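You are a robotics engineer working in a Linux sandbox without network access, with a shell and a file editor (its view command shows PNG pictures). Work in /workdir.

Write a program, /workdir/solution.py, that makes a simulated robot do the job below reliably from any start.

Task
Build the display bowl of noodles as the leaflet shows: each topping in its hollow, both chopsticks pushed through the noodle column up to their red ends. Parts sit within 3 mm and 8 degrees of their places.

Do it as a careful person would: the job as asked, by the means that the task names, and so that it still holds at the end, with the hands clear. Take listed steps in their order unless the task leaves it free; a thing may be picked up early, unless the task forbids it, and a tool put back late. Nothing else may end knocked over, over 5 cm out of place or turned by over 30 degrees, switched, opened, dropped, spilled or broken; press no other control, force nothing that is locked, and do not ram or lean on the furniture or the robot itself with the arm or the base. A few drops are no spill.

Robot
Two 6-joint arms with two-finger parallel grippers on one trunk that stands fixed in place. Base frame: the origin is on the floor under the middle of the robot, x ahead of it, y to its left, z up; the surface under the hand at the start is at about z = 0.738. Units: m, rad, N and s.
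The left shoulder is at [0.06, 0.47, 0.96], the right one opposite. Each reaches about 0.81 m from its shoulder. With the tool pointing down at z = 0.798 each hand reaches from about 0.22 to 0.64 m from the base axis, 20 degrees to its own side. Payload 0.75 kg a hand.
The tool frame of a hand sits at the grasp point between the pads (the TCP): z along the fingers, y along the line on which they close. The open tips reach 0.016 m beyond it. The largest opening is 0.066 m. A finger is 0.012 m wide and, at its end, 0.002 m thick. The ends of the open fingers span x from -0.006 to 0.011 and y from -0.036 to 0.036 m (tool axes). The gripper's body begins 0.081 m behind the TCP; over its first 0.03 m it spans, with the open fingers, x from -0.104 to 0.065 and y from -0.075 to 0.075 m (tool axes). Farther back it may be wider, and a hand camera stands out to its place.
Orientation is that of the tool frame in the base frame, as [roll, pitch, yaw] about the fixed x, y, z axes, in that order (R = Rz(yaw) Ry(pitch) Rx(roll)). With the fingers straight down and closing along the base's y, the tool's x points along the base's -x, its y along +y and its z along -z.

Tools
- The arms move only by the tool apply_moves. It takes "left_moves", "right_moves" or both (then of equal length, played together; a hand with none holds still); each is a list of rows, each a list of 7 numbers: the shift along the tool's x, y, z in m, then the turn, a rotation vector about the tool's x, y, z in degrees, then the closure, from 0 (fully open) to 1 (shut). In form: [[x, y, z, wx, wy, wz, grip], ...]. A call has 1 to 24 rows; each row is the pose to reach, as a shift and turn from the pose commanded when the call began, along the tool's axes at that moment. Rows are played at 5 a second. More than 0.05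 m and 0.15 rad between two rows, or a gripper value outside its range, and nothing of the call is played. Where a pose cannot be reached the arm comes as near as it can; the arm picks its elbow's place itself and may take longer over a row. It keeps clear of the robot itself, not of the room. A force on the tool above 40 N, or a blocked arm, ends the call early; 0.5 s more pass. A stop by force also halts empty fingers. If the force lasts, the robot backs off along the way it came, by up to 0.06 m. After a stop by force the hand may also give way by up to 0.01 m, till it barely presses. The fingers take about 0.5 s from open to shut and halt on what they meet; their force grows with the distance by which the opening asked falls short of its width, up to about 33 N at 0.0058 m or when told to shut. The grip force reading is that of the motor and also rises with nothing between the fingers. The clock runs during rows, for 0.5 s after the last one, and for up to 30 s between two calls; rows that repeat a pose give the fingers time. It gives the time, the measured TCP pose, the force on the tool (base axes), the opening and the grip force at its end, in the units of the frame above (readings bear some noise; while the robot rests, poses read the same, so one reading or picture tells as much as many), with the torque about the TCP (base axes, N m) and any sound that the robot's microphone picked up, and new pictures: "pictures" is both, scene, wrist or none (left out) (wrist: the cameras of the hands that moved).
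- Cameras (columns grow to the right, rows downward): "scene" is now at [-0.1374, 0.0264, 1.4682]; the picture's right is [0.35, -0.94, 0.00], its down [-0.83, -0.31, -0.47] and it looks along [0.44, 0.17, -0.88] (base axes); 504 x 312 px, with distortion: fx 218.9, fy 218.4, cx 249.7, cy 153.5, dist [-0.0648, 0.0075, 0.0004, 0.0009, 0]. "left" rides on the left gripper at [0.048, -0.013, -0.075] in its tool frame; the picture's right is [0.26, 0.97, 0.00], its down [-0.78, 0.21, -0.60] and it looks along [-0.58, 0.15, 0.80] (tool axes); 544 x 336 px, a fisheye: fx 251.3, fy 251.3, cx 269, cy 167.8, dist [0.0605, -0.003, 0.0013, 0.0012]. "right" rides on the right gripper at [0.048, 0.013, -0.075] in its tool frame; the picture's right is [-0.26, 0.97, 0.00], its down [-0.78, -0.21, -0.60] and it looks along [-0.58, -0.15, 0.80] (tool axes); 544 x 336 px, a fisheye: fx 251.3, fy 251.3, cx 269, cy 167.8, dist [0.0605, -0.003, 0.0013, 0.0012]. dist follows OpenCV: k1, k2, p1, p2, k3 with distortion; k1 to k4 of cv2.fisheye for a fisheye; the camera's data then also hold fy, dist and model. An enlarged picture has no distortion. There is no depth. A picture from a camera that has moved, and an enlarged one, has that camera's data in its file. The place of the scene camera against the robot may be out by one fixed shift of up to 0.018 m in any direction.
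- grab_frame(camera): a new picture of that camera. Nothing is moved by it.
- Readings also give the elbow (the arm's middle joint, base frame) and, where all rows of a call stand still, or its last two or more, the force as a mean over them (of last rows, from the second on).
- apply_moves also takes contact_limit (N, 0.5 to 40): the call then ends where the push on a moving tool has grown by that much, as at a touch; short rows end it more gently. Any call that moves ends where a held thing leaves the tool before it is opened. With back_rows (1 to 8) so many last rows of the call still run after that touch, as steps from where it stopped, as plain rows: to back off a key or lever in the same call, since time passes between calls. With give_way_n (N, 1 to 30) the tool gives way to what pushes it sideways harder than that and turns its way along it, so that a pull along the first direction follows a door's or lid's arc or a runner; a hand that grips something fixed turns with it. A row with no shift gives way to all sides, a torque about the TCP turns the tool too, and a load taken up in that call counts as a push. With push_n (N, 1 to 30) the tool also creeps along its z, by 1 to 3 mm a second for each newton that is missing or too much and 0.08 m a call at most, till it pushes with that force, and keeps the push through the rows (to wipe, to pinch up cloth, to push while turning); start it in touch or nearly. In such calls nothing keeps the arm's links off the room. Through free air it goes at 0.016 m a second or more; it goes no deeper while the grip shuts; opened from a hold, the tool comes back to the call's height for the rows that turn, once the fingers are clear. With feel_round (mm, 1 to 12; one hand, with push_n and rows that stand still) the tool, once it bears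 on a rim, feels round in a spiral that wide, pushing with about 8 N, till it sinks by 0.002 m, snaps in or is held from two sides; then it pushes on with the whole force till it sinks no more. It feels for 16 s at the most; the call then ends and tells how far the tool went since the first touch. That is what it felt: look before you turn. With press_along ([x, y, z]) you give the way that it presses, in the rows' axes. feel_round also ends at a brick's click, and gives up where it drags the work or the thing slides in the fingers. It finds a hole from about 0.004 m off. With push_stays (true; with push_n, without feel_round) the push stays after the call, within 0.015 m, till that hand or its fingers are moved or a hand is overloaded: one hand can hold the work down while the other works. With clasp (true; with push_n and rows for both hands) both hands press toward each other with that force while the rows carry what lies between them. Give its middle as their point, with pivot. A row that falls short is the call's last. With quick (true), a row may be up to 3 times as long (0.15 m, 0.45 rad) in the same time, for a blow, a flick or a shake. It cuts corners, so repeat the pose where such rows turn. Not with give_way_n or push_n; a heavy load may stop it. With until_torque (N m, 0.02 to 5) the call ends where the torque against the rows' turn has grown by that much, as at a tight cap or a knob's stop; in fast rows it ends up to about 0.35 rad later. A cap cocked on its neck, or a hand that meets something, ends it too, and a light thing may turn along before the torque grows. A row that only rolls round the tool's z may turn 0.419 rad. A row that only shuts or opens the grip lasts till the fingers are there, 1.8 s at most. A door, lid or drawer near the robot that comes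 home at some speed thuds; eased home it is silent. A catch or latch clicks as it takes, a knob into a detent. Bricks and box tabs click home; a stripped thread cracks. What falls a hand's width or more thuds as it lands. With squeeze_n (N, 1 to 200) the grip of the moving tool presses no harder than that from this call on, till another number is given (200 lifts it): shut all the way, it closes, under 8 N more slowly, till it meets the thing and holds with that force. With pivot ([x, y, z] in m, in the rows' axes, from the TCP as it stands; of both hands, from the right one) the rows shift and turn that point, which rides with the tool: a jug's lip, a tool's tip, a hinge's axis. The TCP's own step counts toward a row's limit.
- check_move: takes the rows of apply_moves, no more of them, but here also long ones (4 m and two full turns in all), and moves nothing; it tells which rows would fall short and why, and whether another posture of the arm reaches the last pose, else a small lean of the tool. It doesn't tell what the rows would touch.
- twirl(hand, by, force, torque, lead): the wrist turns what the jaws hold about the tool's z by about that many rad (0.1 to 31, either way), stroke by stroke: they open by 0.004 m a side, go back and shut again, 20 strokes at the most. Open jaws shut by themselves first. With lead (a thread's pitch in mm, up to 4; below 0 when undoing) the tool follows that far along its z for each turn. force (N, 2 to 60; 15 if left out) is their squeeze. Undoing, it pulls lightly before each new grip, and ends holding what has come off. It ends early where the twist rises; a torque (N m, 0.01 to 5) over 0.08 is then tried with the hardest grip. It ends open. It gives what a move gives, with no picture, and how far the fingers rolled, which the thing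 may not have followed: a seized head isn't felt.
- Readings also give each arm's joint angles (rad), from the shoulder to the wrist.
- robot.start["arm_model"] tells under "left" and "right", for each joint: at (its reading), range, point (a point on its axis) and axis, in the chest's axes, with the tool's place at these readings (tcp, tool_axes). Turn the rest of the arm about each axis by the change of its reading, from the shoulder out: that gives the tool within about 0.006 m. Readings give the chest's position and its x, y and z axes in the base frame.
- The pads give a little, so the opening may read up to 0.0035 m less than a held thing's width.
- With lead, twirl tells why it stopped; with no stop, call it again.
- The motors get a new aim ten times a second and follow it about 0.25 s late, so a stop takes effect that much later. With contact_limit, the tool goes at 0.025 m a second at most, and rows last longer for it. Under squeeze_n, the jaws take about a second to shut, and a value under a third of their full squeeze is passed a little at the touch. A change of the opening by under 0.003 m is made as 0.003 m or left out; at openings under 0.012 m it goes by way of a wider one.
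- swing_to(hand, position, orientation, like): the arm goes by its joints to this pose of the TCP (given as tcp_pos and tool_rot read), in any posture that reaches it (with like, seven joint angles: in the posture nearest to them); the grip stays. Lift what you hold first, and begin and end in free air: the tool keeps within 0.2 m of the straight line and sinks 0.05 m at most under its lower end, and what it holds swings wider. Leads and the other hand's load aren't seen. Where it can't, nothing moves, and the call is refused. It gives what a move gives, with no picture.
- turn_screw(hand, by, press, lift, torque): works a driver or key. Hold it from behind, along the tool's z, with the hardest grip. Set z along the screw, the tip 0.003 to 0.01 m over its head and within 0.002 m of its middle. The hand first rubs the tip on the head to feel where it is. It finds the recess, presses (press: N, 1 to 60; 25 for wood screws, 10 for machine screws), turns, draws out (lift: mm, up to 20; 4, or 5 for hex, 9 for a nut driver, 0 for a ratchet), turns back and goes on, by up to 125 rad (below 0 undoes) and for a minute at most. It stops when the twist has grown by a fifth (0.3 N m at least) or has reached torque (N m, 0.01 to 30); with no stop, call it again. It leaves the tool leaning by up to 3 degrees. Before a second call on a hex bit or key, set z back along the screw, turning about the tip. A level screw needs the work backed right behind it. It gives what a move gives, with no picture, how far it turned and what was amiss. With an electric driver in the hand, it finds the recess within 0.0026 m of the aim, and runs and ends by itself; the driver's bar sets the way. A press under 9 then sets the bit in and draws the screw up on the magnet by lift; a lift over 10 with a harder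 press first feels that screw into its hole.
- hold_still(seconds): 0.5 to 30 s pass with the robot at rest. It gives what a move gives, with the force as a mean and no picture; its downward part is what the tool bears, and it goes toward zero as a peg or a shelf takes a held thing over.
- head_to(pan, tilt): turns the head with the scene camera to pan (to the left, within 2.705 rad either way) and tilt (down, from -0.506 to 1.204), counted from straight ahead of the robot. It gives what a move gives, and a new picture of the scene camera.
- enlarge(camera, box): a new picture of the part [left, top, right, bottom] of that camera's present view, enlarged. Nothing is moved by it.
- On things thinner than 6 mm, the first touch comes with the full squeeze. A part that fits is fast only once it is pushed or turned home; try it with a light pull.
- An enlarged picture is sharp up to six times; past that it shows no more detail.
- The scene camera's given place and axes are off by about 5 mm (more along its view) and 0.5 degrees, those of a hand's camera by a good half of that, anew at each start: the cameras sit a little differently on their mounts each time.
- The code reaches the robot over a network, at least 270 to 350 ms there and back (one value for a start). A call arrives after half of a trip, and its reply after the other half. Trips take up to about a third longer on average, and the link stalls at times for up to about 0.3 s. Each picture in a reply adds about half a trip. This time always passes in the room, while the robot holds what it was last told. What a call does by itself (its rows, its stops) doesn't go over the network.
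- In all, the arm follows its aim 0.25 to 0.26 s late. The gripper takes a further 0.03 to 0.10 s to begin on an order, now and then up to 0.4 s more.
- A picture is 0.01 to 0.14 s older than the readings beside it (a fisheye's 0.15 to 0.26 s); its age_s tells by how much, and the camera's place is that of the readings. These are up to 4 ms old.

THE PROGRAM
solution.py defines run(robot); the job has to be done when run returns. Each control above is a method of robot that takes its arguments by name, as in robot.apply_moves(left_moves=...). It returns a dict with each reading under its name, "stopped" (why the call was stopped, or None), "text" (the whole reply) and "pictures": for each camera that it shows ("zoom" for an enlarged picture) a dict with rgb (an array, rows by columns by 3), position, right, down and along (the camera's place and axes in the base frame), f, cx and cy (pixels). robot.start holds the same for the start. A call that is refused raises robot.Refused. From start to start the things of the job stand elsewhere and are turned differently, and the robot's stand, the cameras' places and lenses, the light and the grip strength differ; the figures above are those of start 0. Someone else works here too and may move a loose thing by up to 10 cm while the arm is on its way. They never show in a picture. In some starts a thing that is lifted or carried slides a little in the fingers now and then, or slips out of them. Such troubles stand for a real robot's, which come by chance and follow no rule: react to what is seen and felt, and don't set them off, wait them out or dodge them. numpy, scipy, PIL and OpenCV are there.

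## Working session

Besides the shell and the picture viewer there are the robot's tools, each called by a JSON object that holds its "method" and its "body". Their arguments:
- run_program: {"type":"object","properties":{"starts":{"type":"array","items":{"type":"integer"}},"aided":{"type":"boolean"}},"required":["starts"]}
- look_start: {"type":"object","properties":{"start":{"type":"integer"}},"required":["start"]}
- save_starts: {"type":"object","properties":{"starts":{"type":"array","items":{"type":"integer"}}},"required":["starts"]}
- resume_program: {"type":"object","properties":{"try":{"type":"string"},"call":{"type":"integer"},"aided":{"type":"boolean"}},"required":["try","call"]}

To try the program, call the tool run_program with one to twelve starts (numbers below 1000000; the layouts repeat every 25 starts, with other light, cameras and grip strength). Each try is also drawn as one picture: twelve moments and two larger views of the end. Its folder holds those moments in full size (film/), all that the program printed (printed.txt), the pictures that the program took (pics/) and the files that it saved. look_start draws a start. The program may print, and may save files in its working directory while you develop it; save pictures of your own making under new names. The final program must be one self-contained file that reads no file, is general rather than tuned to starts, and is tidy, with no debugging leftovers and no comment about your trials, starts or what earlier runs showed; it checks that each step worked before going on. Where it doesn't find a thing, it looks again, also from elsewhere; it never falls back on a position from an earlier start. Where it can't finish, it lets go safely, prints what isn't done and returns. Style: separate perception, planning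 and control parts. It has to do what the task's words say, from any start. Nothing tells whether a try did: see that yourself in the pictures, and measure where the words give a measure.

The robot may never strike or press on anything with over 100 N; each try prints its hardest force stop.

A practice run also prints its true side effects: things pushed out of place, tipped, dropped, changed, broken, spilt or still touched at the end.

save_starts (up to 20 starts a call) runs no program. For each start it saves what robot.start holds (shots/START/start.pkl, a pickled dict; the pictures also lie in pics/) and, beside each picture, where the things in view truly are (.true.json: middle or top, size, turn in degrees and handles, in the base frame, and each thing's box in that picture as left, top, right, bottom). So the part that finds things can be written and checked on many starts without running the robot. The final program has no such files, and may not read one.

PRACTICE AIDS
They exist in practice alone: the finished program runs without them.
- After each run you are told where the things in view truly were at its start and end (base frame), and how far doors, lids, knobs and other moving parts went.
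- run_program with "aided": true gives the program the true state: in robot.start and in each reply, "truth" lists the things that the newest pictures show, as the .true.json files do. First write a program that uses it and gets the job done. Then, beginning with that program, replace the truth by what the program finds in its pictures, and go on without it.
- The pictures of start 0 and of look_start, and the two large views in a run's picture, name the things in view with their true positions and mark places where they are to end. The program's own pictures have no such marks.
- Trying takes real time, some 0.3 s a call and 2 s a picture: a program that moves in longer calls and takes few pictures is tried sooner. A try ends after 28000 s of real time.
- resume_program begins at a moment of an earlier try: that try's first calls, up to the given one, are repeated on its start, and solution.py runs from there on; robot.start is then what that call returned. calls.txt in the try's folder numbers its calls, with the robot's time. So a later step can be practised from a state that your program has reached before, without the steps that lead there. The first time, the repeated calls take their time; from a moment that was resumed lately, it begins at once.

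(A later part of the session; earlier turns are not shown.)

```bash
cd /workdir && ls runs/027_start38 | head -80; cat runs/027_start38/printed.txt | tail -30; wc runs/027_start38/trace.txt
```

```text
calls.txt
d0016_chart.pkl
d0046_stand.pkl
d0051_held.pkl
d0059_stand.pkl
d0064_held.pkl
d0073_stand.pkl
d0080_held.pkl
d0089_stand.pkl
d0094_held.pkl
d0103_stand.pkl
d0109_held.pkl
d0117_stand.pkl
d0123_held.pkl
d0168_stand.pkl
d0177_held.pkl
d0188_seated.pkl
d0192_stand.pkl
d0198_held.pkl
d0207_seated.pkl
d0212_stand.pkl
d0216_held.pkl
d0226_seated.pkl
d0229_stand.pkl
d0236_held.pkl
d0246_seated.pkl
d0249_stand.pkl
d0254_held.pkl
d0265_seated.pkl
d0268_stand.pkl
d0284_chart.pkl
d0287_stand.pkl
d0291_held.pkl
d0301_seated.pkl
d0304_stand.pkl
d0311_held.pkl
d0321_seated.pkl
d0324_stand.pkl
d0328_held.pkl
d0338_seated.pkl
d0344_chart.pkl
d0346_chart.pkl
d0351_chart.pkl
d0354_chart.pkl
d0357_chart.pkl
d0359_chart.pkl
d0362_chart.pkl
d0366_chart.pkl
d0370_chart.pkl
d0375_chart.pkl
d0378_chart.pkl
d0382_chart.pkl
d0394_chart.pkl
d0397_chart.pkl
d0399_chart.pkl
d0403_chart.pkl
d0406_chart.pkl
d0409_chart.pkl
d0411_chart.pkl
d0414_chart.pkl
d0418_chart.pkl
d0422_chart.pkl
d0427_chart.pkl
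d0430_chart.pkl
d0434_chart.pkl
d0446_chart.pkl
d0449_chart.pkl
d0451_chart.pkl
d0455_chart.pkl
d0458_chart.pkl
d0461_chart.pkl
d0463_chart.pkl
d0466_chart.pkl
d0470_chart.pkl
d0474_chart.pkl
d0479_chart.pkl
d0482_chart.pkl
d0486_chart.pkl
d0498_chart.pkl
d0501_chart.pkl
Looking again: no hand can bring a egg half to its place.; Looking again: no hand can bring a egg half to its place.; Looking again: no hand can bring a egg half to its place.; Looking again: no hand can bring a egg half to its place.; Stopped: no hand can bring a egg half to its place.; Not done: egg half, sweetcorn, spring onion, mushroom, seaweed sheet, seaweed sheet, noodle column, butter cub;  calls 636 t 1537.1 real 1989
  306  2443 13911 runs/027_start38/trace.txt
```

```bash
cd /workdir && cat src/00_head.py src/10_geometry.py src/15_shape.py src/20_kit.py
```

```text
"""Builds the display bowl of noodles with a two-armed robot.

The file has these parts: geometry, the kit and the robot as models, perception,
planning, control, and the job itself. All lengths are in metres and all poses are
4 x 4 matrices in the table frame: the base frame as the head camera sees it, levelled.
"""
import itertools
from contextlib import suppress
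from dataclasses import dataclass, field, replace
from functools import cached_property, lru_cache

import cv2
import numpy as np
from scipy.optimize import least_squares
from scipy.spatial import ConvexHull
from scipy.spatial.transform import Rotation

MM = 0.001
DEG = np.pi / 180
UP = np.array([0.0, 0.0, 1.0])


class Trouble(Exception):
    """A step did not work out; the text says what was seen or felt."""


class Halt(Trouble):
    """The robot ended a move early."""
# ======================================================================================
# Geometry
# ======================================================================================

def pose_of(position=(0, 0, 0), rotation=None):
    pose = np.eye(4)
    pose[:3, 3] = position
    if rotation is not None:
        pose[:3, :3] = rotation
    return pose


def turn(vector):
    """The rotation matrix of a rotation vector."""
    return cv2.Rodrigues(np.asarray(vector, float))[0]


def turn_vector(rotation):
    return Rotation.from_matrix(rotation[..., :3, :3]).as_rotvec()


def about(axis, angle):
    """Rotation matrices about the x (0), y (1) or z (2) axis, for any array of angles."""
    angle = np.asarray(angle, float)
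    i, j = (axis + 1) % 3, (axis + 2) % 3
    rotation = np.zeros(angle.shape + (3, 3))
    rotation[..., axis, axis] = 1
    rotation[..., i, i] = rotation[..., j, j] = np.cos(angle)
    rotation[..., j, i] = np.sin(angle)
    rotation[..., i, j] = -np.sin(angle)
    return rotation


def flat_pose(x, y, z, yaw):
    return pose_of((x, y, z), about(2, yaw))


def yaw_of(pose):
    return np.arctan2(pose[1, 0], pose[0, 0])


def tilt_of(pose):
    return np.arccos(np.clip(pose[2, 2], -1, 1))


def wrap(angle, period=2 * np.pi):
    return (angle + period / 2) % period - period / 2


def inverse(pose):
    out = np.zeros_like(pose)
    out[..., :3, :3] = np.swapaxes(pose[..., :3, :3], -1, -2)
    out[..., :3, 3] = -np.einsum('...ij,...j->...i', out[..., :3, :3], pose[..., :3, 3])
    out[..., 3, 3] = 1
    return out


def rigid(pose):
    """A pose rid of the stretch that rounding gives it."""
    return pose_of(pose[:3, 3], turn(turn_vector(pose)))


def moved(pose, points):
    return np.asarray(points) @ pose[:3, :3].T + pose[:3, 3]


def shifted(pose, shift):
    out = pose.copy()
    out[..., :3, 3] += shift
    return out


def step_pose(step):
    """The pose of a step given as shift and rotation vector."""
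    return pose_of(step[:3], turn(step[3:]))


def step_between(start, end):
    """The step from one pose to another, along the first one's axes."""
    change = inverse(start) @ end
    return np.r_[change[:3, 3], turn_vector(change)]


def apart(first, second, radius):
    """How far two poses lie apart, for points within a radius of their origin."""
    step = step_between(first, second)
    return length(step[:3]) + radius * length(step[3:])


def blend(start, end, share):
    return start @ step_pose(step_between(start, end) * share)


def length(vectors):
    return np.linalg.norm(vectors, axis=-1)


def unit(vectors):
    return vectors / np.maximum(length(vectors), 1e-12)[..., None]


def heading(angle):
    return np.stack([np.cos(angle), np.sin(angle), np.zeros_like(angle)], -1)


class Hull:
    """A convex solid with its face planes and its edges."""

    def __init__(self, corners):
        hull = ConvexHull(corners)
        self.corners = np.asarray(corners, float)[hull.vertices]
        planes = hull.equations
        same = np.abs(planes[:, None] - planes[None]).max(-1) < 1e-6
        face = same.argmax(1)
        self.planes = planes[np.unique(face)]
        self.edges = []
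        for index, (triangle, others) in enumerate(zip(hull.simplices, hull.neighbors)):
            for corner, other in enumerate(others):
                if other > index and face[other] != face[index]:
                    a, b = hull.points[np.delete(triangle, corner)]
                    self.edges.append((a, b, planes[index, :3], planes[other, :3]))
        self.middle = self.corners.mean(0)
        self.radius = length(self.corners - self.middle).max()

    def distance(self, points):
        """Signed distance to the faces; a little short of the truth off the corners."""
        return (points @ self.planes[:, :3].T + self.planes[:, 3]).max(-1)

    def hides(self, eye, points, margin=0.0):
        """Whether the solid, grown by the margin, lies between the eye and the points."""
        start = self.planes[:, :3] @ eye + self.planes[:, 3] - margin
        slope = (points - eye) @ self.planes[:, :3].T
        with np.errstate(divide='ignore', invalid='ignore'):
            cross = -start / slope
        enter = np.where(slope < 0, cross, 0).max(-1)
        leave = np.where(slope >= 0, cross, 1).min(-1)
        return np.maximum(enter, 0) < np.minimum(leave, 1)


def box_corners(low, high):
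    return np.array(list(itertools.product(*zip(low, high))), float)


def box(low, high):
    """A box between two corners given in millimetres."""
    return Hull(box_corners(low, high) * MM)


def ring(radius, sides=16, phase=0.0):
    return radius * heading(np.arange(sides) * 2 * np.pi / sides + phase)[:, :2]


def rectangle(along, across):
    return np.array([[1, 1], [-1, 1], [-1, -1], [1, -1]]) * [along / 2, across / 2]


def outward(outline):
    """The outward normals of the sides of an anticlockwise outline."""
    side = np.roll(outline, -1, 0) - outline
    return unit(np.c_[side[:, 1], -side[:, 0]])


def grown(outline, by):
    """An outline with each side moved outward."""
    after = outward(outline)
    before = np.roll(after, 1, 0)
    return outline + by * (before + after) / (1 + (before * after).sum(1))[:, None]


def inside_by(outline, points):
    """How far points lie inside an anticlockwise convex outline."""
    normals = outward(outline)
    return ((outline * normals).sum(1) - np.asarray(points)[..., :2] @ normals.T).min(-1)


def outline_around(points):
    """The anticlockwise convex outline of points as seen from above."""
    return points[ConvexHull(points[:, :2]).vertices, :2]


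def at_height(outline, z):
    return np.c_[outline, np.full(len(outline), z)]


def loft(outline, levels):
    """A solid from an outline and (height, inset) pairs, all in millimetres."""
    return Hull(np.vstack([at_height(grown(outline, -inset), z) for z, inset in levels]) * MM)




def skin(hulls, gap):
    """Points that cover the faces of solids."""
    points = []
    for hull in hulls:
        low, high = hull.corners.min(0), hull.corners.max(0)
        grid = np.array(list(itertools.product(*map(np.linspace, low, high, ((high - low) / gap).astype(int) + 2))))
        depth = hull.distance(grid)
        points += [hull.corners, grid[(depth < 1e-6) & (depth > -0.7 * gap)]]
        points += [np.linspace(a, b, int(length(b - a) / gap) + 2)[1:-1] for a, b, _, _ in hull.edges]
    return np.vstack(points)
class Shape:
    """What a thing looks like: convex solids, and lines that are drawn on it.

    Each mark is a chain of points in millimetres with the normal of the face it lies on.
    Edges inside the outline show only on solids with flat-shaded faces.
    """

    def __init__(self, solids, marks=(), flat=False):
        self.solids = solids
        edges = [(*edge, flat and edge[2] @ edge[3] < 0.8) for solid in solids for edge in solid.edges]
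        for chain, normal in marks:
            edges += [(a * MM, b * MM, normal, normal, True) for a, b in zip(chain, chain[1:])]
        self.ends = np.array([edge[:2] for edge in edges])
        self.normals = np.array([edge[2:4] for edge in edges], float)
        self.sharp = np.array([edge[4] for edge in edges])
        self.corners = np.vstack([solid.corners for solid in solids] or [self.ends[:, 0]])
        self.middle = (self.corners.min(0) + self.corners.max(0)) / 2
        self.radius = length(self.corners - self.middle).max()

    @cached_property
    def filling(self):
        """Some points that are spread through the solids."""
        low, high = self.corners.min(0), self.corners.max(0)
        points = np.random.default_rng(0).uniform(low, high, (3000, 3))
        return points[np.min([solid.distance(points) for solid in self.solids], 0) < -1 * MM][:60]

    @cached_property
    def skin(self):
        return skin(self.solids, 12 * MM)

    def lines(self, eye):
        """The ends of the lines that face an eye."""
        facing = np.einsum('efk,ek->ef', self.normals, eye - self.ends[:, 0]) > 0
        return self.ends[np.where(self.sharp, facing.any(1), facing[:, 0] != facing[:, 1])]


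def loop(outline, z):
    """A closed mark on a level face."""
    return at_height(np.vstack([outline, outline[:1]]), z), UP


# ======================================================================================
# The kit as a model (sizes in millimetres; each part's origin is the middle of its foot)
# ======================================================================================

def sixteen_sides(radius):
    return ring(radius, 16, np.pi / 16)


def egg_outline(half_length, half_width):
    angle = np.arange(20) * np.pi / 10
    return np.c_[half_length * np.cos(angle), half_width * np.sin(angle) * (1 - 0.2 * np.cos(angle))]


def cut_square(side, cut):
    quarter = np.array([[side / 2, side / 2 - cut], [side / 2 - cut, side / 2]])
    return np.vstack([quarter @ about(2, k * np.pi / 2)[:2, :2].T for k in range(4)])


def bevelled(outline, height, bevel, inset):
    return loft(outline, [(0, 0), (height - bevel, 0), (height, inset)])


def spiral(radius, pitch, width, z, until):
    angle = np.arange(-50, until, 12) * DEG
    middle = radius - pitch * angle / (2 * np.pi)
    return [(at_height((middle + side)[:, None] * heading(angle)[:, :2], z), UP) for side in (width / 2, -width / 2)]


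def square_rod(sections):
    """A rod along x from (x, side) pairs."""
    return Hull(np.vstack([np.c_[np.full(4, x), rectangle(side, side)] for x, side in sections]) * MM)


@dataclass(eq=False)
class Kind:
    """A kind of part.

    turns: in how many equal turns about z it fills its place. looks: in how many it
    looks the same. grips: the directions across which it can be held. grip_at: where
    along x and z the fingertips take it. rest: its origin's height over the table.
    """
    name: str
    count: int
    outline: np.ndarray
    shape: Shape
    turns: int
    looks: int
    grips: tuple
    grip_at: tuple = (0.0, 8.5 * MM)
    rest: float = 0.0

    @property
    def height(self):
        return self.shape.corners[:, 2].max()

    @property
    def radius(self):
        return length(self.outline).max() * MM

    @property
    def stands_free(self):
        """Whether it is a part that can be put down anywhere on the table."""
        return bool(self.grips) and not self.rest

    @property
    def hover(self):
        """How far above their grip the fingertips are clear of the part."""
        return max(40 * MM, self.height - self.grip_at[1] + 20 * MM)


def topping(name, count, outline, top, marks, turns, looks, grips, **more):
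    return Kind(name, count, outline, Shape([bevelled(outline, *top)], marks), turns, looks, grips, **more)


def column_shape():
    """A block with a plain cap and two holes through it."""
    levels = [at_height(rectangle(36, across), z) for z, across in ((0, 23.2), (123.2, 23.2), (131, 12.1))]
    marks = [(np.c_[np.full(5, 18 * end), loop(rectangle(6.3, 6.3) + [0, z], 0)[0][:, :2]], np.array([end, 0.0, 0.0]))
             for end in (1, -1) for z in HOLE_HEIGHTS]
    marks += [(levels[1][:2] * [1, side, 1], np.array([0.0, side, 0.0])) for side in (1, -1)]
    return Shape([Hull(np.vstack(levels) * MM)], marks, flat=True)


ALL_FLATS = tuple(np.arange(8) * np.pi / 8)
SQUARE_FLATS = (0.0, np.pi / 2)
ACROSS = (np.pi / 2,)
HOLE_HEIGHTS = (101.2, 116.1)
PALE_RINGS = ((-3.2, 10.8), (3.7, 3.7), (-10.9, -3.6), (10.7, -2.5), (-3.8, -10.6))

FISH = topping('fish cake', 2, sixteen_sides(15), (15.6, 1.1, 1.1), spiral(8.89, 4.49, 2.25, 15.6, 480),
               16, 1, ALL_FLATS)
BAMBOO = topping('bamboo shoot', 2, rectangle(40, 15), (16.6, 2.0, 1.5), [loop(rectangle(37.7, 7.7), 16.6)], 2, 2, SQUARE_FLATS)
EGG = topping('egg half', 2, egg_outline(25, 18), (17.6, 1.0, 0.9),
              [loop(egg_outline(23.9, 16.75), 17.6)] + [loop(ring(r, 32) - [4.47, 0], 17.6) for r in (11.73, 7.65)],
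              1, 1, SQUARE_FLATS, grip_at=(-3.9 * MM, 9.0 * MM))
PORK = topping('pork slice', 3, sixteen_sides(25), (15.6, 1.1, 1.1),
               [loop(ring(22.37, 48), 15.6)] + spiral(19.29, 9.7, 3.0, 15.6, 560), 16, 1, ALL_FLATS)
ONION = topping('spring onion', 1, cut_square(32, 3.6), (14.6, 2.4, 1.6),
                [loop(ring(r, 12) + at, 14.7) for at in PALE_RINGS for r in (3.55, 1.9)], 4, 1, SQUARE_FLATS)
BUTTER = topping('butter cube', 1, rectangle(16, 16), (15.6, 1.6, 1.5), [], 4, 4, SQUARE_FLATS,
                 grip_at=(0.0, 9.5 * MM))
CORN = Kind('sweetcorn', 1, sixteen_sides(21), Shape(
    [loft(sixteen_sides(21), [(0, 0), (14.55, 0)])],
    [loop(sixteen_sides(21), 14.55), loop(rectangle(17.66, 17.66), 14.55)]), 4, 4, ALL_FLATS)
MUSHROOM = Kind('mushroom', 1, sixteen_sides(18), Shape(
    [loft(sixteen_sides(18), [(0, 0), (13.5, 0), (17.1, 2.1), (20, 6)])],
    [loop(ring(1, 12) * np.tile([11.36, 2.77], 6)[:, None], 20)]), 16, 2, ALL_FLATS)
SEAWEED = Kind('seaweed sheet', 2, rectangle(42, 4), Shape(
    [bevelled(rectangle(42, 4), 68, 1.5, 0.85)], flat=True), 2, 2, ACROSS, (0.0, 34 * MM), 4 * MM)
COLUMN = Kind('noodle column', 1, rectangle(36, 24), column_shape(), 2, 2, SQUARE_FLATS, (0.0, 66 * MM))
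CHOPSTICK = Kind('chopstick', 2, rectangle(200, 8) + [25, 0], Shape(
    [square_rod([(0, 8), (125, 8)]), square_rod([(0, 5.4), (-50, 5.4), (-75, 3)])], flat=True),
    1, 1, ACROSS, (42 * MM, -1.5 * MM), 22 * MM)


def leaflet_shape():
    """A board that leans back, with a bowl printed in each of its panels."""
    lean = about(1, 32 * DEG)
    bowls = [(103, 47, 50, 38), (-100, 43, 35, 35), (52, 126, 36, 28), (-50, 128, 38, 30), (-145, 129, 39, 31)]
    bowls += [(y, 219, 40, 31) for y in (156, 54, -49, -153)]
    chains = [ring(1, 24) * [wide, high] + [y, z] for y, z, wide, high in bowls] + [rectangle(425, 303) + [0, 151]]
    marks = [(np.roll(loop(chain, 0)[0], 1, 1) @ lean.T, -lean[:, 0]) for chain in chains]
    board = box_corners((1, -212, 0), (5, 212, 303)) @ lean.T
    return Shape([Hull(np.vstack([board, board * [1, 1, 0]]) * MM)], marks)


def fixture(name, along, across, shape, looks):
    return Kind(name, 1, rectangle(along, across), shape, looks, looks, ())


RACK = fixture('seaweed rack', 150, 40, Shape([box((-75, -20, 0), (75, 20, 16.5))], flat=True), 2)
REST = fixture('chopstick rest', 145, 90, Shape(
    [box((-72, -45, 0), (73, 45, 4)), box((-47, -45, 4), (-37, 45, 18)), box((63, -45, 4), (73, 45, 18))], flat=True), 1)
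LEAFLET = fixture('leaflet', 10, 425, leaflet_shape(), 1)

TOPPINGS = (FISH, BAMBOO, EGG, PORK, CORN, ONION, MUSHROOM, BUTTER)
KINDS = TOPPINGS + (SEAWEED, COLUMN, CHOPSTICK)

HOLDERS = {RACK: (SEAWEED, [flat_pose(x * MM, 0, SEAWEED.rest, 0) for x in (-40, 40)]),
           REST: (CHOPSTICK, [flat_pose(-62 * MM, y * MM, CHOPSTICK.rest, 0) for y in (-25, 25)])}

BOWL_RADIUS = 135 * MM
NOODLE_RADIUS = 119 * MM
RIM_HEIGHT = 13.7 * MM
SURFACE_HEIGHT = 71.3 * MM


@dataclass(eq=False)
class Seat:
    """A place for a part in the bowl, or in the part that is its host.

    The mouth is the part's pose as it enters, and the way is where it comes from.
    The bowl's origin is the middle of the noodles' surface.
    """
    kind: Kind
    mouth: np.ndarray
    depth: float
    play: float
    host: object = None
    way: np.ndarray = field(default_factory=UP.copy)

    def at(self, depth):
        return self.mouth @ pose_of(-depth * self.way)

    def depth_of(self, pose):
        return -(inverse(self.mouth) @ pose)[:3, 3] @ self.way

    @property
    def home(self):
        return self.at(self.depth)

    def turn_of(self, pose):
        """The nearest of the equal turns in which a part fills the seat, from its pose about its home."""
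        return flat_pose(0, 0, 0, yaw_of(pose) - wrap(yaw_of(pose), 2 * np.pi / self.kind.turns))

    @property
    def rocking(self):
        """How far the part can lean in its place."""
        return 0.6 * DEG if self.kind in TOPPINGS else 2.4 * self.play * MM / self.depth

    @property
    def lead(self):
        """The point of the part that enters first."""
        return self.way * (self.kind.shape.corners @ self.way).min()

    def holds(self, pose):
        """Whether a part at a pose about its home is all the way in."""
        return length(pose[:2, 3]) < (self.play + 1.2) * MM and pose[2, 3] < 1.4 * MM and tilt_of(pose) < self.rocking + 3 * DEG

    @property
    def outline(self):
        return moved(self.mouth, at_height(grown(self.kind.outline, self.play), 0) * MM)[:, :2] / MM


def leaning(kind, tilt):
    """The pose of a part that is tilted by a rotation vector and still stands on the floor."""
    return pose_of(-UP * (kind.shape.corners @ turn(tilt)[2]).min(), turn(tilt))


def hollow(kind, x, y, yaw, depth=5.0, play=0.5):
    return Seat(kind, flat_pose(x * MM, y * MM, 0, yaw * DEG), depth * MM, play)


HOLLOWS = [
    hollow(FISH, -26.15, -28.27, 6.2, play=0.6), hollow(FISH, 20.0, -30.3, 6.2, play=0.6),
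    hollow(BAMBOO, -22.1, 58.2, 90), hollow(BAMBOO, 8.0, 58.2, 90),
    hollow(EGG, 49.45, -70.97, 124.9), hollow(EGG, 80.55, -31.15, 159.1),
    hollow(PORK, -87.15, 5.96, 176.0, play=0.93), hollow(PORK, -67.0, -56.22, -140.0, play=0.93),
    hollow(PORK, -9.35, -86.94, -96.1, play=0.93),
    hollow(CORN, 85.55, 25.91, 16.85, play=0.84), hollow(ONION, 52.3, 62.3, 50),
    hollow(MUSHROOM, -65.4, 61.02, 5.3, play=0.7),
    hollow(SEAWEED, 27.6, 96.6, -16.1, depth=19.3), hollow(SEAWEED, -27.6, 96.6, 16.1, depth=19.3),
    hollow(COLUMN, -0.05, 7.9, 0, depth=19.3, play=0.65)]
CORN_HOLLOW, SOCKET = (next(each for each in HOLLOWS if each.kind is kind) for kind in (CORN, COLUMN))
SEATS = HOLLOWS + [Seat(BUTTER, pose_of(UP * CORN.height), 5 * MM, 0.8, CORN_HOLLOW)] + [
    Seat(CHOPSTICK, pose_of(np.array([93, 0, z]) * MM), 75 * MM, 0.5, SOCKET, np.array([1.0, 0, 0])) for z in HOLE_HEIGHTS]
BOWL = Shape([], [loop(each.outline, 0) for each in HOLLOWS])
RIM = Shape([], [loop(ring(radius, 48), z) for radius, z in ((135, 13.7), (120, 0))])
BOWL_PROFILE = np.array([(66, 0), (98, 20), (120, 46), (131, 71.3)])


def bowl_solids():
    """The bowl up to the noodles' surface, and its rim in pieces."""
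    foot, top = -SURFACE_HEIGHT / MM, RIM_HEIGHT / MM
    solids = [Hull(np.vstack([at_height(ring(radius, 32), foot + z) for radius, z in BOWL_PROFILE]) * MM)]
    wall = [ring(radius, 24) for radius in (121, 132, 128, 136)]
    for k in range(24):
        solids.append(Hull(np.vstack([at_height(each[[k - 1, k]], z) for each, z in zip(wall, (0, 0, top, top))]) * MM))
    return solids


BOWL_SOLIDS = bowl_solids()

STEPS = ((FISH, BAMBOO), (EGG, PORK), (CORN, ONION, MUSHROOM), (BUTTER,), (SEAWEED,), (COLUMN,), (CHOPSTICK,))
```

```bash
cd /workdir && cat src/26_hand.py src/28_scene.py src/30_view.py src/32_edges.py
```

```text
FULL_OPENING = 66 * MM
PAD = np.array([0.0, 0.0, 14.5 * MM])
FINGER_SECTIONS = ((16, -5, 5, 0, 0.7), (-14, -16.3, 10.6, 3.3, 15.4), (-56, -29, 25, 8, 29), (-81, -29, 25, 8, 29))


def finger(sign, opening, sections=FINGER_SECTIONS):
    """A finger in the tool frame, from its sections: z, the span of x, and the span of y."""
    return Hull(np.array([[x, sign * (y + opening / MM / 2), z] for z, *xs, inner, outer in sections
                          for x in xs for y in (inner, outer)]) * MM)


def fingers(opening):
    return [finger(sign, opening, FINGER_SECTIONS[k:k + n]) for sign in (1, -1) for k, n in ((0, 2), (1, 3))]


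def hand_body(side):
    """The gripper's body, its camera, its bracket and the wrist, in the tool frame."""
    low, high = sorted((-2 * MIRROR[side], 28 * MIRROR[side]))
    return [box((-42, -77, -118), (34, 77, -79)), box((28, low, -104), (64, high, -74)),
            box((-120, -26, -148), (-30, 26, -100)), box((-34, -34, -240), (34, 34, -116))]


DECK_EDGE = np.array([0.17, 0.831])
SHOULDER_FOOT = np.array([0.101, 0.888])
GUARD_BALLS = np.array([[0, y * sign, z, radius] for sign in (1, -1) for y, z, radius in (
    (30, -5, 26.5), (30, -48, 43), (21, -90, 63), (0, -150, 50), (0, -200, 60))]) * MM


def body_gaps(side, tools):
    """How far the balls by which the robot guards a hand lie beyond and above its deck and its shoulder's foot."""
    middles = GUARD_BALLS[:, :3] @ np.swapaxes(tools[..., :3, :3], -1, -2) + tools[..., None, :3, 3]
    around = np.stack([length(middles[..., :2] - SHOULDER[side][:2]), middles[..., 2]], -1)
    return np.stack([middles[..., ::2] - DECK_EDGE, around - SHOULDER_FOOT], -3)


def body_room(side, tools):
    """How far a hand is from the robot's body, at tool poses as the robot reads them."""
    return (length(np.maximum(body_gaps(side, tools), 0)) - GUARD_BALLS[:, 3]).min((-1, -2))


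def body_lift(side, tools, room):
    """How far a hand has to rise to have some room from the robot's body."""
    beyond, above = np.moveaxis(body_gaps(side, tools), -1, 0)
    lacking = (GUARD_BALLS[:, 3] + room) ** 2 - np.maximum(beyond, 0) ** 2
    return np.where(lacking > 0, np.sqrt(np.abs(lacking)) - above, -np.inf).max((-1, -2))
# ======================================================================================
# The scene as a model
# ======================================================================================

@dataclass(eq=False)
class Thing:
    kind: Kind
    pose: np.ndarray

    @property
    def solids(self):
        return [(solid, self.pose) for solid in self.kind.shape.solids]

    @property
    def middle(self):
        return moved(self.pose, self.kind.shape.middle)

    @property
    def corners(self):
        return moved(self.pose, self.kind.shape.corners)

    def distance(self, spots):
        """How far spots lie from the thing, as seen from above."""
        outline, spots = outline_around(self.corners), np.asarray(spots)[..., :2]
        sides, offsets = np.roll(outline, -1, 0) - outline, spots[..., None, :] - outline
        shares = np.clip((offsets * sides).sum(-1) / ((sides ** 2).sum(-1) + 1e-12), 0, 1)
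        return length(offsets - shares[..., None] * sides).min(-1) * (inside_by(outline, spots) < 0)


@dataclass
class Scene:
    """What is known of the table: its height, outline and colour, and what stands on it."""
    table: float
    bowl: np.ndarray
    top: np.ndarray = None
    tone: np.ndarray = None
    unseen: np.ndarray = None
    loose: list = field(default_factory=list)
    seated: dict = field(default_factory=dict)
    mistaken: list = field(default_factory=list)
    mishaps: list = field(default_factory=list)
    bowl_way: list = field(default_factory=list)

    def in_bowl(self):
        return [Thing(seat.kind, self.bowl @ pose) for seat, pose in self.seated.items()]

    def open_seats(self, kinds=KINDS):
        return [seat for seat in SEATS if seat.kind in kinds and seat not in self.seated]

    def strays(self):
        """The parts that lie in the bowl but not in their places."""
        return [thing for thing in self.loose if length((thing.middle - self.bowl[:3, 3])[:2]) < BOWL_RADIUS
                and thing.middle[2] > self.bowl[2, 3] - 3 * MM]

    def move_bowl(self, pose):
        pose = flat_pose(*pose[:2, 3], self.bowl[2, 3], yaw_of(pose))
        for thing in self.strays():
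            thing.pose = pose @ inverse(self.bowl) @ thing.pose
        self.bowl = pose

    def host_of(self, seat):
        """The pose of what holds a seat, turned as the leaflet has it."""
        if seat.host is None:
            return self.bowl
        pose = self.seated.get(seat.host, seat.host.home)
        return self.bowl @ pose @ inverse(seat.host.turn_of(inverse(seat.host.home) @ pose))

    def solids(self, without=(), bowl=True):
        things = [thing for thing in self.loose if thing not in without] + self.in_bowl() * bowl
        return [(solid, self.bowl) for solid in BOWL_SOLIDS * bowl] + [each for thing in things for each in thing.solids]

    def cover(self, view, more=()):
        """A test of which points of the bowl's surface a view does not show."""
        solids = self.solids(bowl=False) + [each for thing in self.in_bowl() + list(more) for each in thing.solids]
        hidden = in_the_way(solids, self.bowl[:3, 3], BOWL_RADIUS)
        return lambda _, points: hidden(view, points) | view.blocked(points)

    def screen(self, thing, reach=10 * MM):
        """A test of which points of a thing the other things hide from a view."""
        return in_the_way(self.solids([thing]), thing.middle, thing.kind.shape.radius + reach)

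    def missing(self, kind):
        """How many things of a kind are neither in the bowl nor known to be on the table."""
        return kind.count - sum(each.kind is kind for each in itertools.chain(self.loose, self.seated))


def in_the_way(solids, middle, radius):
    """A test of which points within a radius of a middle are hidden from a view by solids."""
    middles = np.reshape([moved(pose, solid.middle) for solid, pose in solids], (-1, 3))
    spans = radius + np.array([solid.radius for solid, _ in solids])

    def hidden(view, points):
        way, offsets = unit(middle - view.eye), middles - view.eye
        mask = np.zeros(points.shape[:-1], bool)
        for index in np.flatnonzero((length(np.cross(offsets, way)) < spans) & ((middles - middle) @ way < spans)):
            solid, back = solids[index][0], inverse(solids[index][1])
            mask |= solid.hides(moved(back, view.eye), moved(back, points), 0.5 * MM)
        return mask

    return hidden
# ======================================================================================
# Perception: pictures
# ======================================================================================

class View:
    """A picture with its lens, the camera's pose, and the solids that block its sight."""

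    def __init__(self, picture, pose=None, blockers=()):
        self.rgb = picture['rgb']
        self.focal = np.array([picture['f'], picture.get('fy', picture['f'])])
        self.centre = np.array([picture['cx'], picture['cy']])
        self.lens = picture.get('model')
        self.dist = picture.get('dist')
        self.size = np.array(self.rgb.shape[1::-1])
        self.pose = told_pose(picture) if pose is None else pose
        self.blockers = list(blockers)
        self._smooth, self._edges = {}, {}

    def pixels(self, points):
        """Where points given in the camera's frame show."""
        x, y, z = np.moveaxis(points, -1, 0)
        k = self.dist
        if self.lens == 'fisheye':
            off = np.hypot(x, y) + 1e-12
            angle = np.arctan2(off, z)
            gain = angle * np.polyval([k[3], k[2], k[1], k[0], 1], angle ** 2) / off
            return np.stack([x * gain, y * gain], -1) * self.focal + self.centre
        x, y = x / np.maximum(z, 1e-4), y / np.maximum(z, 1e-4)
        if self.lens == 'radial':
            square = np.minimum(x * x + y * y, 4.0)
            gain = np.polyval([k[4], k[1], k[0], 1], square)
            x, y = (x * gain + 2 * k[2] * x * y + k[3] * (square + 2 * x * x),
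                    y * gain + 2 * k[3] * x * y + k[2] * (square + 2 * y * y))
        return np.stack([x, y], -1) * self.focal + self.centre

    def project(self, points):
        return self.pixels(moved(inverse(self.pose), points))

    def rays(self, pixels):
        """Unit rays through pixels, in the camera's frame."""
        flat = (np.asarray(pixels, float) - self.centre) / self.focal
        if self.lens == 'fisheye':
            k = self.dist
            angle = off = length(flat) + 1e-12
            for _ in range(8):
                angle = off / np.polyval([k[3], k[2], k[1], k[0], 1], angle ** 2)
            return np.concatenate([flat * (np.sin(angle) / off)[..., None], np.cos(angle)[..., None]], -1)
        ray = np.concatenate([flat, np.ones(flat.shape[:-1] + (1,))], -1)
        for _ in range(8 if self.lens == 'radial' else 0):
            ray[..., :2] += (pixels - self.pixels(ray)) / self.focal
        return unit(ray)

    def on_level(self, pixels, z):
        """Where the rays through pixels meet a level plane."""
        ray = self.rays(pixels) @ self.pose[:3, :3].T
        return self.eye + ray * ((z - self.eye[2]) / np.minimum(ray[..., 2], -1e-3))[..., None]

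    @property
    def eye(self):
        return self.pose[:3, 3]

    def pixel_size(self, point):
        return length(point - self.eye) / self.focal[0]

    def framed(self, pixels, border=2):
        return ((pixels > border) & (pixels < self.size - 1 - border)).all(-1)

    def blocked(self, points, margin=1.0 * MM):
        """Whether points are hidden by the solids that ride with the camera."""
        local = moved(inverse(self.pose), points)
        hidden = np.zeros(local.shape[:-1], bool)
        for hull in self.blockers:
            hidden |= hull.hides(np.zeros(3), local, margin)
        return hidden

    def smooth(self, sigma):
        if sigma not in self._smooth:
            image = self.rgb.astype(np.float32)
            self._smooth[sigma] = cv2.GaussianBlur(image, (0, 0), sigma) if sigma else image
        return self._smooth[sigma]

    def edge_field(self, sigma):
        """For each pixel, the doubled angle across an edge as a vector that is long where it is clear."""
        if sigma not in self._edges:
            light = np.log(np.maximum(self.smooth(round(0.7 * sigma, 1)), 0) + 20)
            x, y = (cv2.Sobel(light, -1, *way) * sigma / 4 for way in ((1, 0), (0, 1)))
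            terms = [each @ np.ones(3, np.float32) for each in (x * x - y * y, 2 * x * y, x * x + y * y)]
            terms = cv2.GaussianBlur(np.dstack(terms), (0, 0), 0.6 * sigma)
            self._edges[sigma] = terms[..., :2] / (terms[..., 2:] + 0.06 ** 2)
        return self._edges[sigma]

    def colours(self, pixels, sigma=0, rough=False):
        """The colours at a two-dimensional array of pixels."""
        pixels = pixels.astype(np.float32)
        return cv2.remap(self.smooth(sigma), pixels[..., 0], pixels[..., 1],
                         cv2.INTER_LINEAR if rough else cv2.INTER_CUBIC, borderMode=cv2.BORDER_REPLICATE)


def told_pose(picture):
    """The camera's pose as the robot tells it."""
    return rigid(pose_of(picture['position'], np.c_[picture['right'], picture['down'], picture['along']]))


def mosaic(whole, tiles):
    """Joins enlarged parts of a view into one view, in the colours of the whole."""
    views = [View(tile, whole.pose) for tile in tiles]
    focal = np.mean([view.focal[0] for view in views])
    corners = np.vstack([(np.array([[0, 0], view.size - 1]) - view.centre) / view.focal for view in views]) * focal
    centre, size = -corners.min(0), np.ptp(corners, axis=0).astype(int)
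    grid = np.stack(np.meshgrid(np.arange(size[0]), np.arange(size[1])), -1)
    total, weight = np.zeros((size[1], size[0], 3), np.float32), np.zeros((size[1], size[0]), np.float32)
    for view in views:
        sparse = np.stack(np.meshgrid(*(np.arange(12, n - 12, 8) for n in view.size)), -1)
        wanted = whole.colours(whole.pixels(view.rays(sparse)), 1.0).reshape(-1, 3)
        shown = view.colours(sparse, round(1.2 * view.focal[0] / whole.focal[0], 1)).reshape(-1, 3)
        gain = np.median((wanted + 1) / (shown + 1), 0)
        pixels = (grid - centre) / focal * view.focal + view.centre
        share = np.clip(np.minimum(pixels, view.size - 1 - pixels).min(-1), 0, 12) ** 2
        total += view.colours(pixels) * (gain * share[..., None])
        weight += share
    rgb = total / np.maximum(weight, 1e-3)[..., None]
    return View({'rgb': rgb, 'f': focal, 'cx': centre[0], 'cy': centre[1]}, whole.pose)


# ======================================================================================
# Perception: fitting a known shape to the edges in pictures
# ======================================================================================

@dataclass
class Fit:
    """A pose, how well the picture bears it out, and its covariance."""
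    pose: np.ndarray
    support: float
    spread: np.ndarray = None

    def unless(self, rival):
        """This fit, unless a rival is clearly better."""
        return rival if rival.support > self.support + 0.05 else self


def shown_points(view, shape, pose, count=220, hidden=None):
    """Points on the lines of a shape that a view shows, with the lines' directions."""
    eye = moved(inverse(pose), view.eye)
    lines = shape.lines(eye)
    sizes = length(lines[:, 1] - lines[:, 0])
    ends = np.cumsum(sizes)
    for crowd in (3, 30):
        run = (np.arange(count * crowd) + 0.5) * ends[-1] / (count * crowd)
        line = np.searchsorted(ends, run)
        along = unit(lines[line, 1] - lines[line, 0])
        points = lines[line, 1] - along * (ends[line] - run)[:, None]
        placed = moved(pose, points)
        keep = view.framed(view.project(placed), 4) & ~view.blocked(placed)
        for solid in shape.solids:
            keep &= ~solid.hides(eye, points, -0.3 * MM)
        if hidden is not None:
            keep &= ~hidden(view, placed)
        if keep.sum() >= count:
            break
    chosen = np.flatnonzero(keep)[::max(1, keep.sum() // count)]
    return points[chosen], along[chosen]


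def across_lines(view, pose, points, along):
    """The pixels of points on lines, and the directions across those lines."""
    pixels = view.project(moved(pose, points))
    way = unit(view.project(moved(pose, points + 0.1 * MM * along)) - pixels)
    return pixels, np.c_[-way[:, 1], way[:, 0]]


def edge_peaks(view, pixels, across, reach):
    """The offsets and the strengths, from 0 to 1, of the edges across each pixel."""
    stride = max(1.0, reach / 12)
    steps = np.arange(-np.ceil(reach / stride) - 2, np.ceil(reach / stride) + 3) * stride
    sideways = np.c_[across[:, 1], -across[:, 0]]
    line = pixels[:, None] + across[:, None] * steps[:, None]
    sigma = round(0.8 * stride, 1)
    colours = np.mean([view.colours(line + sideways[:, None] * s * stride, sigma) for s in (-3, -1.5, 0, 1.5, 3)], 0)
    slope = length(colours[:, 2:] - colours[:, :-2])
    before, middle, after = slope[:, :-2], slope[:, 1:-1], slope[:, 2:]
    peak = (middle > before) & (middle >= after)
    offsets = steps[2:-2] + stride * peak * 0.5 * (after - before) / np.maximum(2 * middle - before - after, 1e-6)
    faint = 4.0 + 2.5 * np.percentile(slope, 30)
    rival = 0.35 * middle.max(1, keepdims=True)
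    return offsets, peak * middle ** 2 / (middle ** 2 + faint ** 2 + rival ** 2)


def fit_edges(views, shape, pose, leeway, reach=1.5 * MM, hidden=None, pivot=np.eye(4)):
    """Moves a shape onto the edges near it.

    The leeway is how far it may move, along and about the axes of a pivot in its own frame.
    """
    def stepped(step):
        return pivot @ step_pose(step) @ inverse(pivot)

    prior, nudges = pose, [stepped(step) for step in np.eye(6) * 1e-5]
    stiffness = np.diag(1 / np.square(leeway))
    for stage in (1.0, 0.5, 0.25, 0.0):
        sights = []
        for view in views:
            points, along = shown_points(view, shape, pose, hidden=hidden)
            if len(points) < 12:
                continue
            size = view.pixel_size(moved(pose, points.mean(0)))
            width = max(stage * reach / size, 4.0)
            pixels, across = across_lines(view, pose, points, along)
            sights.append((view, points, pixels, across, width, *edge_peaks(view, pixels, across, width)))
        if not sights:
            return Fit(pose, 0.0, np.diag(np.square(leeway)))
        for narrow in (0.6, 0.45, 0.35, 0.3, 0.25):
            normal, pull = stiffness.copy(), -stiffness @ step_between(prior @ pivot, pose @ pivot)
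            for view, points, pixels, across, width, offsets, strengths in sights:
                now, *nudged = (((view.project(moved(p, points)) - pixels) * across).sum(1)
                                for p in [pose] + [pose @ nudge for nudge in nudges])
                slopes = (np.array(nudged) - now).T / 1e-5
                miss = offsets - now[:, None]
                likely = strengths * np.exp(-0.5 * (miss / (narrow * width)) ** 2)
                share = likely / (likely.sum(1, keepdims=True) + 0.25)
                trust = 0.1 / (narrow * width) ** 2
                normal += trust * (slopes.T * share.sum(1)) @ slopes
                pull += trust * slopes.T @ (share * miss).sum(1)
            pose = pose @ stepped(np.linalg.solve(normal, pull))
    support = np.mean([agreement(view, shape, pose, hidden) for view, *_ in sights])
    return Fit(rigid(pose), support, np.linalg.inv(normal))


def edge_scores(view, shape, pose, shifts, blur, hidden=None):
    """How well, up to 1, a shape's lines run along the edges of a view at each of many shifts.

    Lines that run in a rare direction count for more.
    """
    points, along = shown_points(view, shape, pose, 110 if shape.radius < 50 * MM else 220, hidden)
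    if len(points) < 12:
        return np.zeros(len(shifts))
    _, (x, y) = np.moveaxis(across_lines(view, pose, points, along), -1, 1)
    sigma = 1.4 ** max(0, round(np.log(blur / view.pixel_size(pose[:3, 3])) / np.log(1.4)))
    pixels = view.project(moved(pose, points) + shifts[:, None]).astype(np.float32)
    edges = cv2.remap(view.edge_field(sigma), pixels, None, cv2.INTER_LINEAR)
    weight = ((np.outer(x, x) + np.outer(y, y)) ** 16).sum(1) ** -0.6
    return (edges[..., 0] @ (weight * (x * x - y * y)) + edges[..., 1] @ (weight * 2 * x * y)) / weight.sum()


def agreement(view, shape, pose, hidden=None):
    return float(edge_scores(view, shape, pose, np.zeros((1, 3)), 0.25 * MM, hidden)[0])


def shift_grid(reach, step, axes):
    """Shifts within a reach along some axes."""
    run = np.arange(-round(reach / step), round(reach / step) + 1) * step
    grid = np.array(list(itertools.product(run, repeat=len(axes))))
    return grid[length(grid) <= reach * 1.01] @ np.asarray(axes)


def search_edges(views, shape, poses, shifts, blur, leeway, hidden=None, keep=3, pivot=np.eye(4)):
    """Tries poses at many shifts, fits the most promising ones and gives the best fit."""
    scores = np.array([sum(edge_scores(view, shape, pose, shifts, blur, hidden) for view in views) for pose in poses])
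    fits = []
    for index in np.argsort(-scores.max(1))[:keep]:
        start = shifted(poses[index], shifts[scores[index].argmax()])
        fits.append(fit_edges(views, shape, start, leeway, 3 * blur, hidden, pivot))
    return max(fits, key=lambda fit: fit.support)
```

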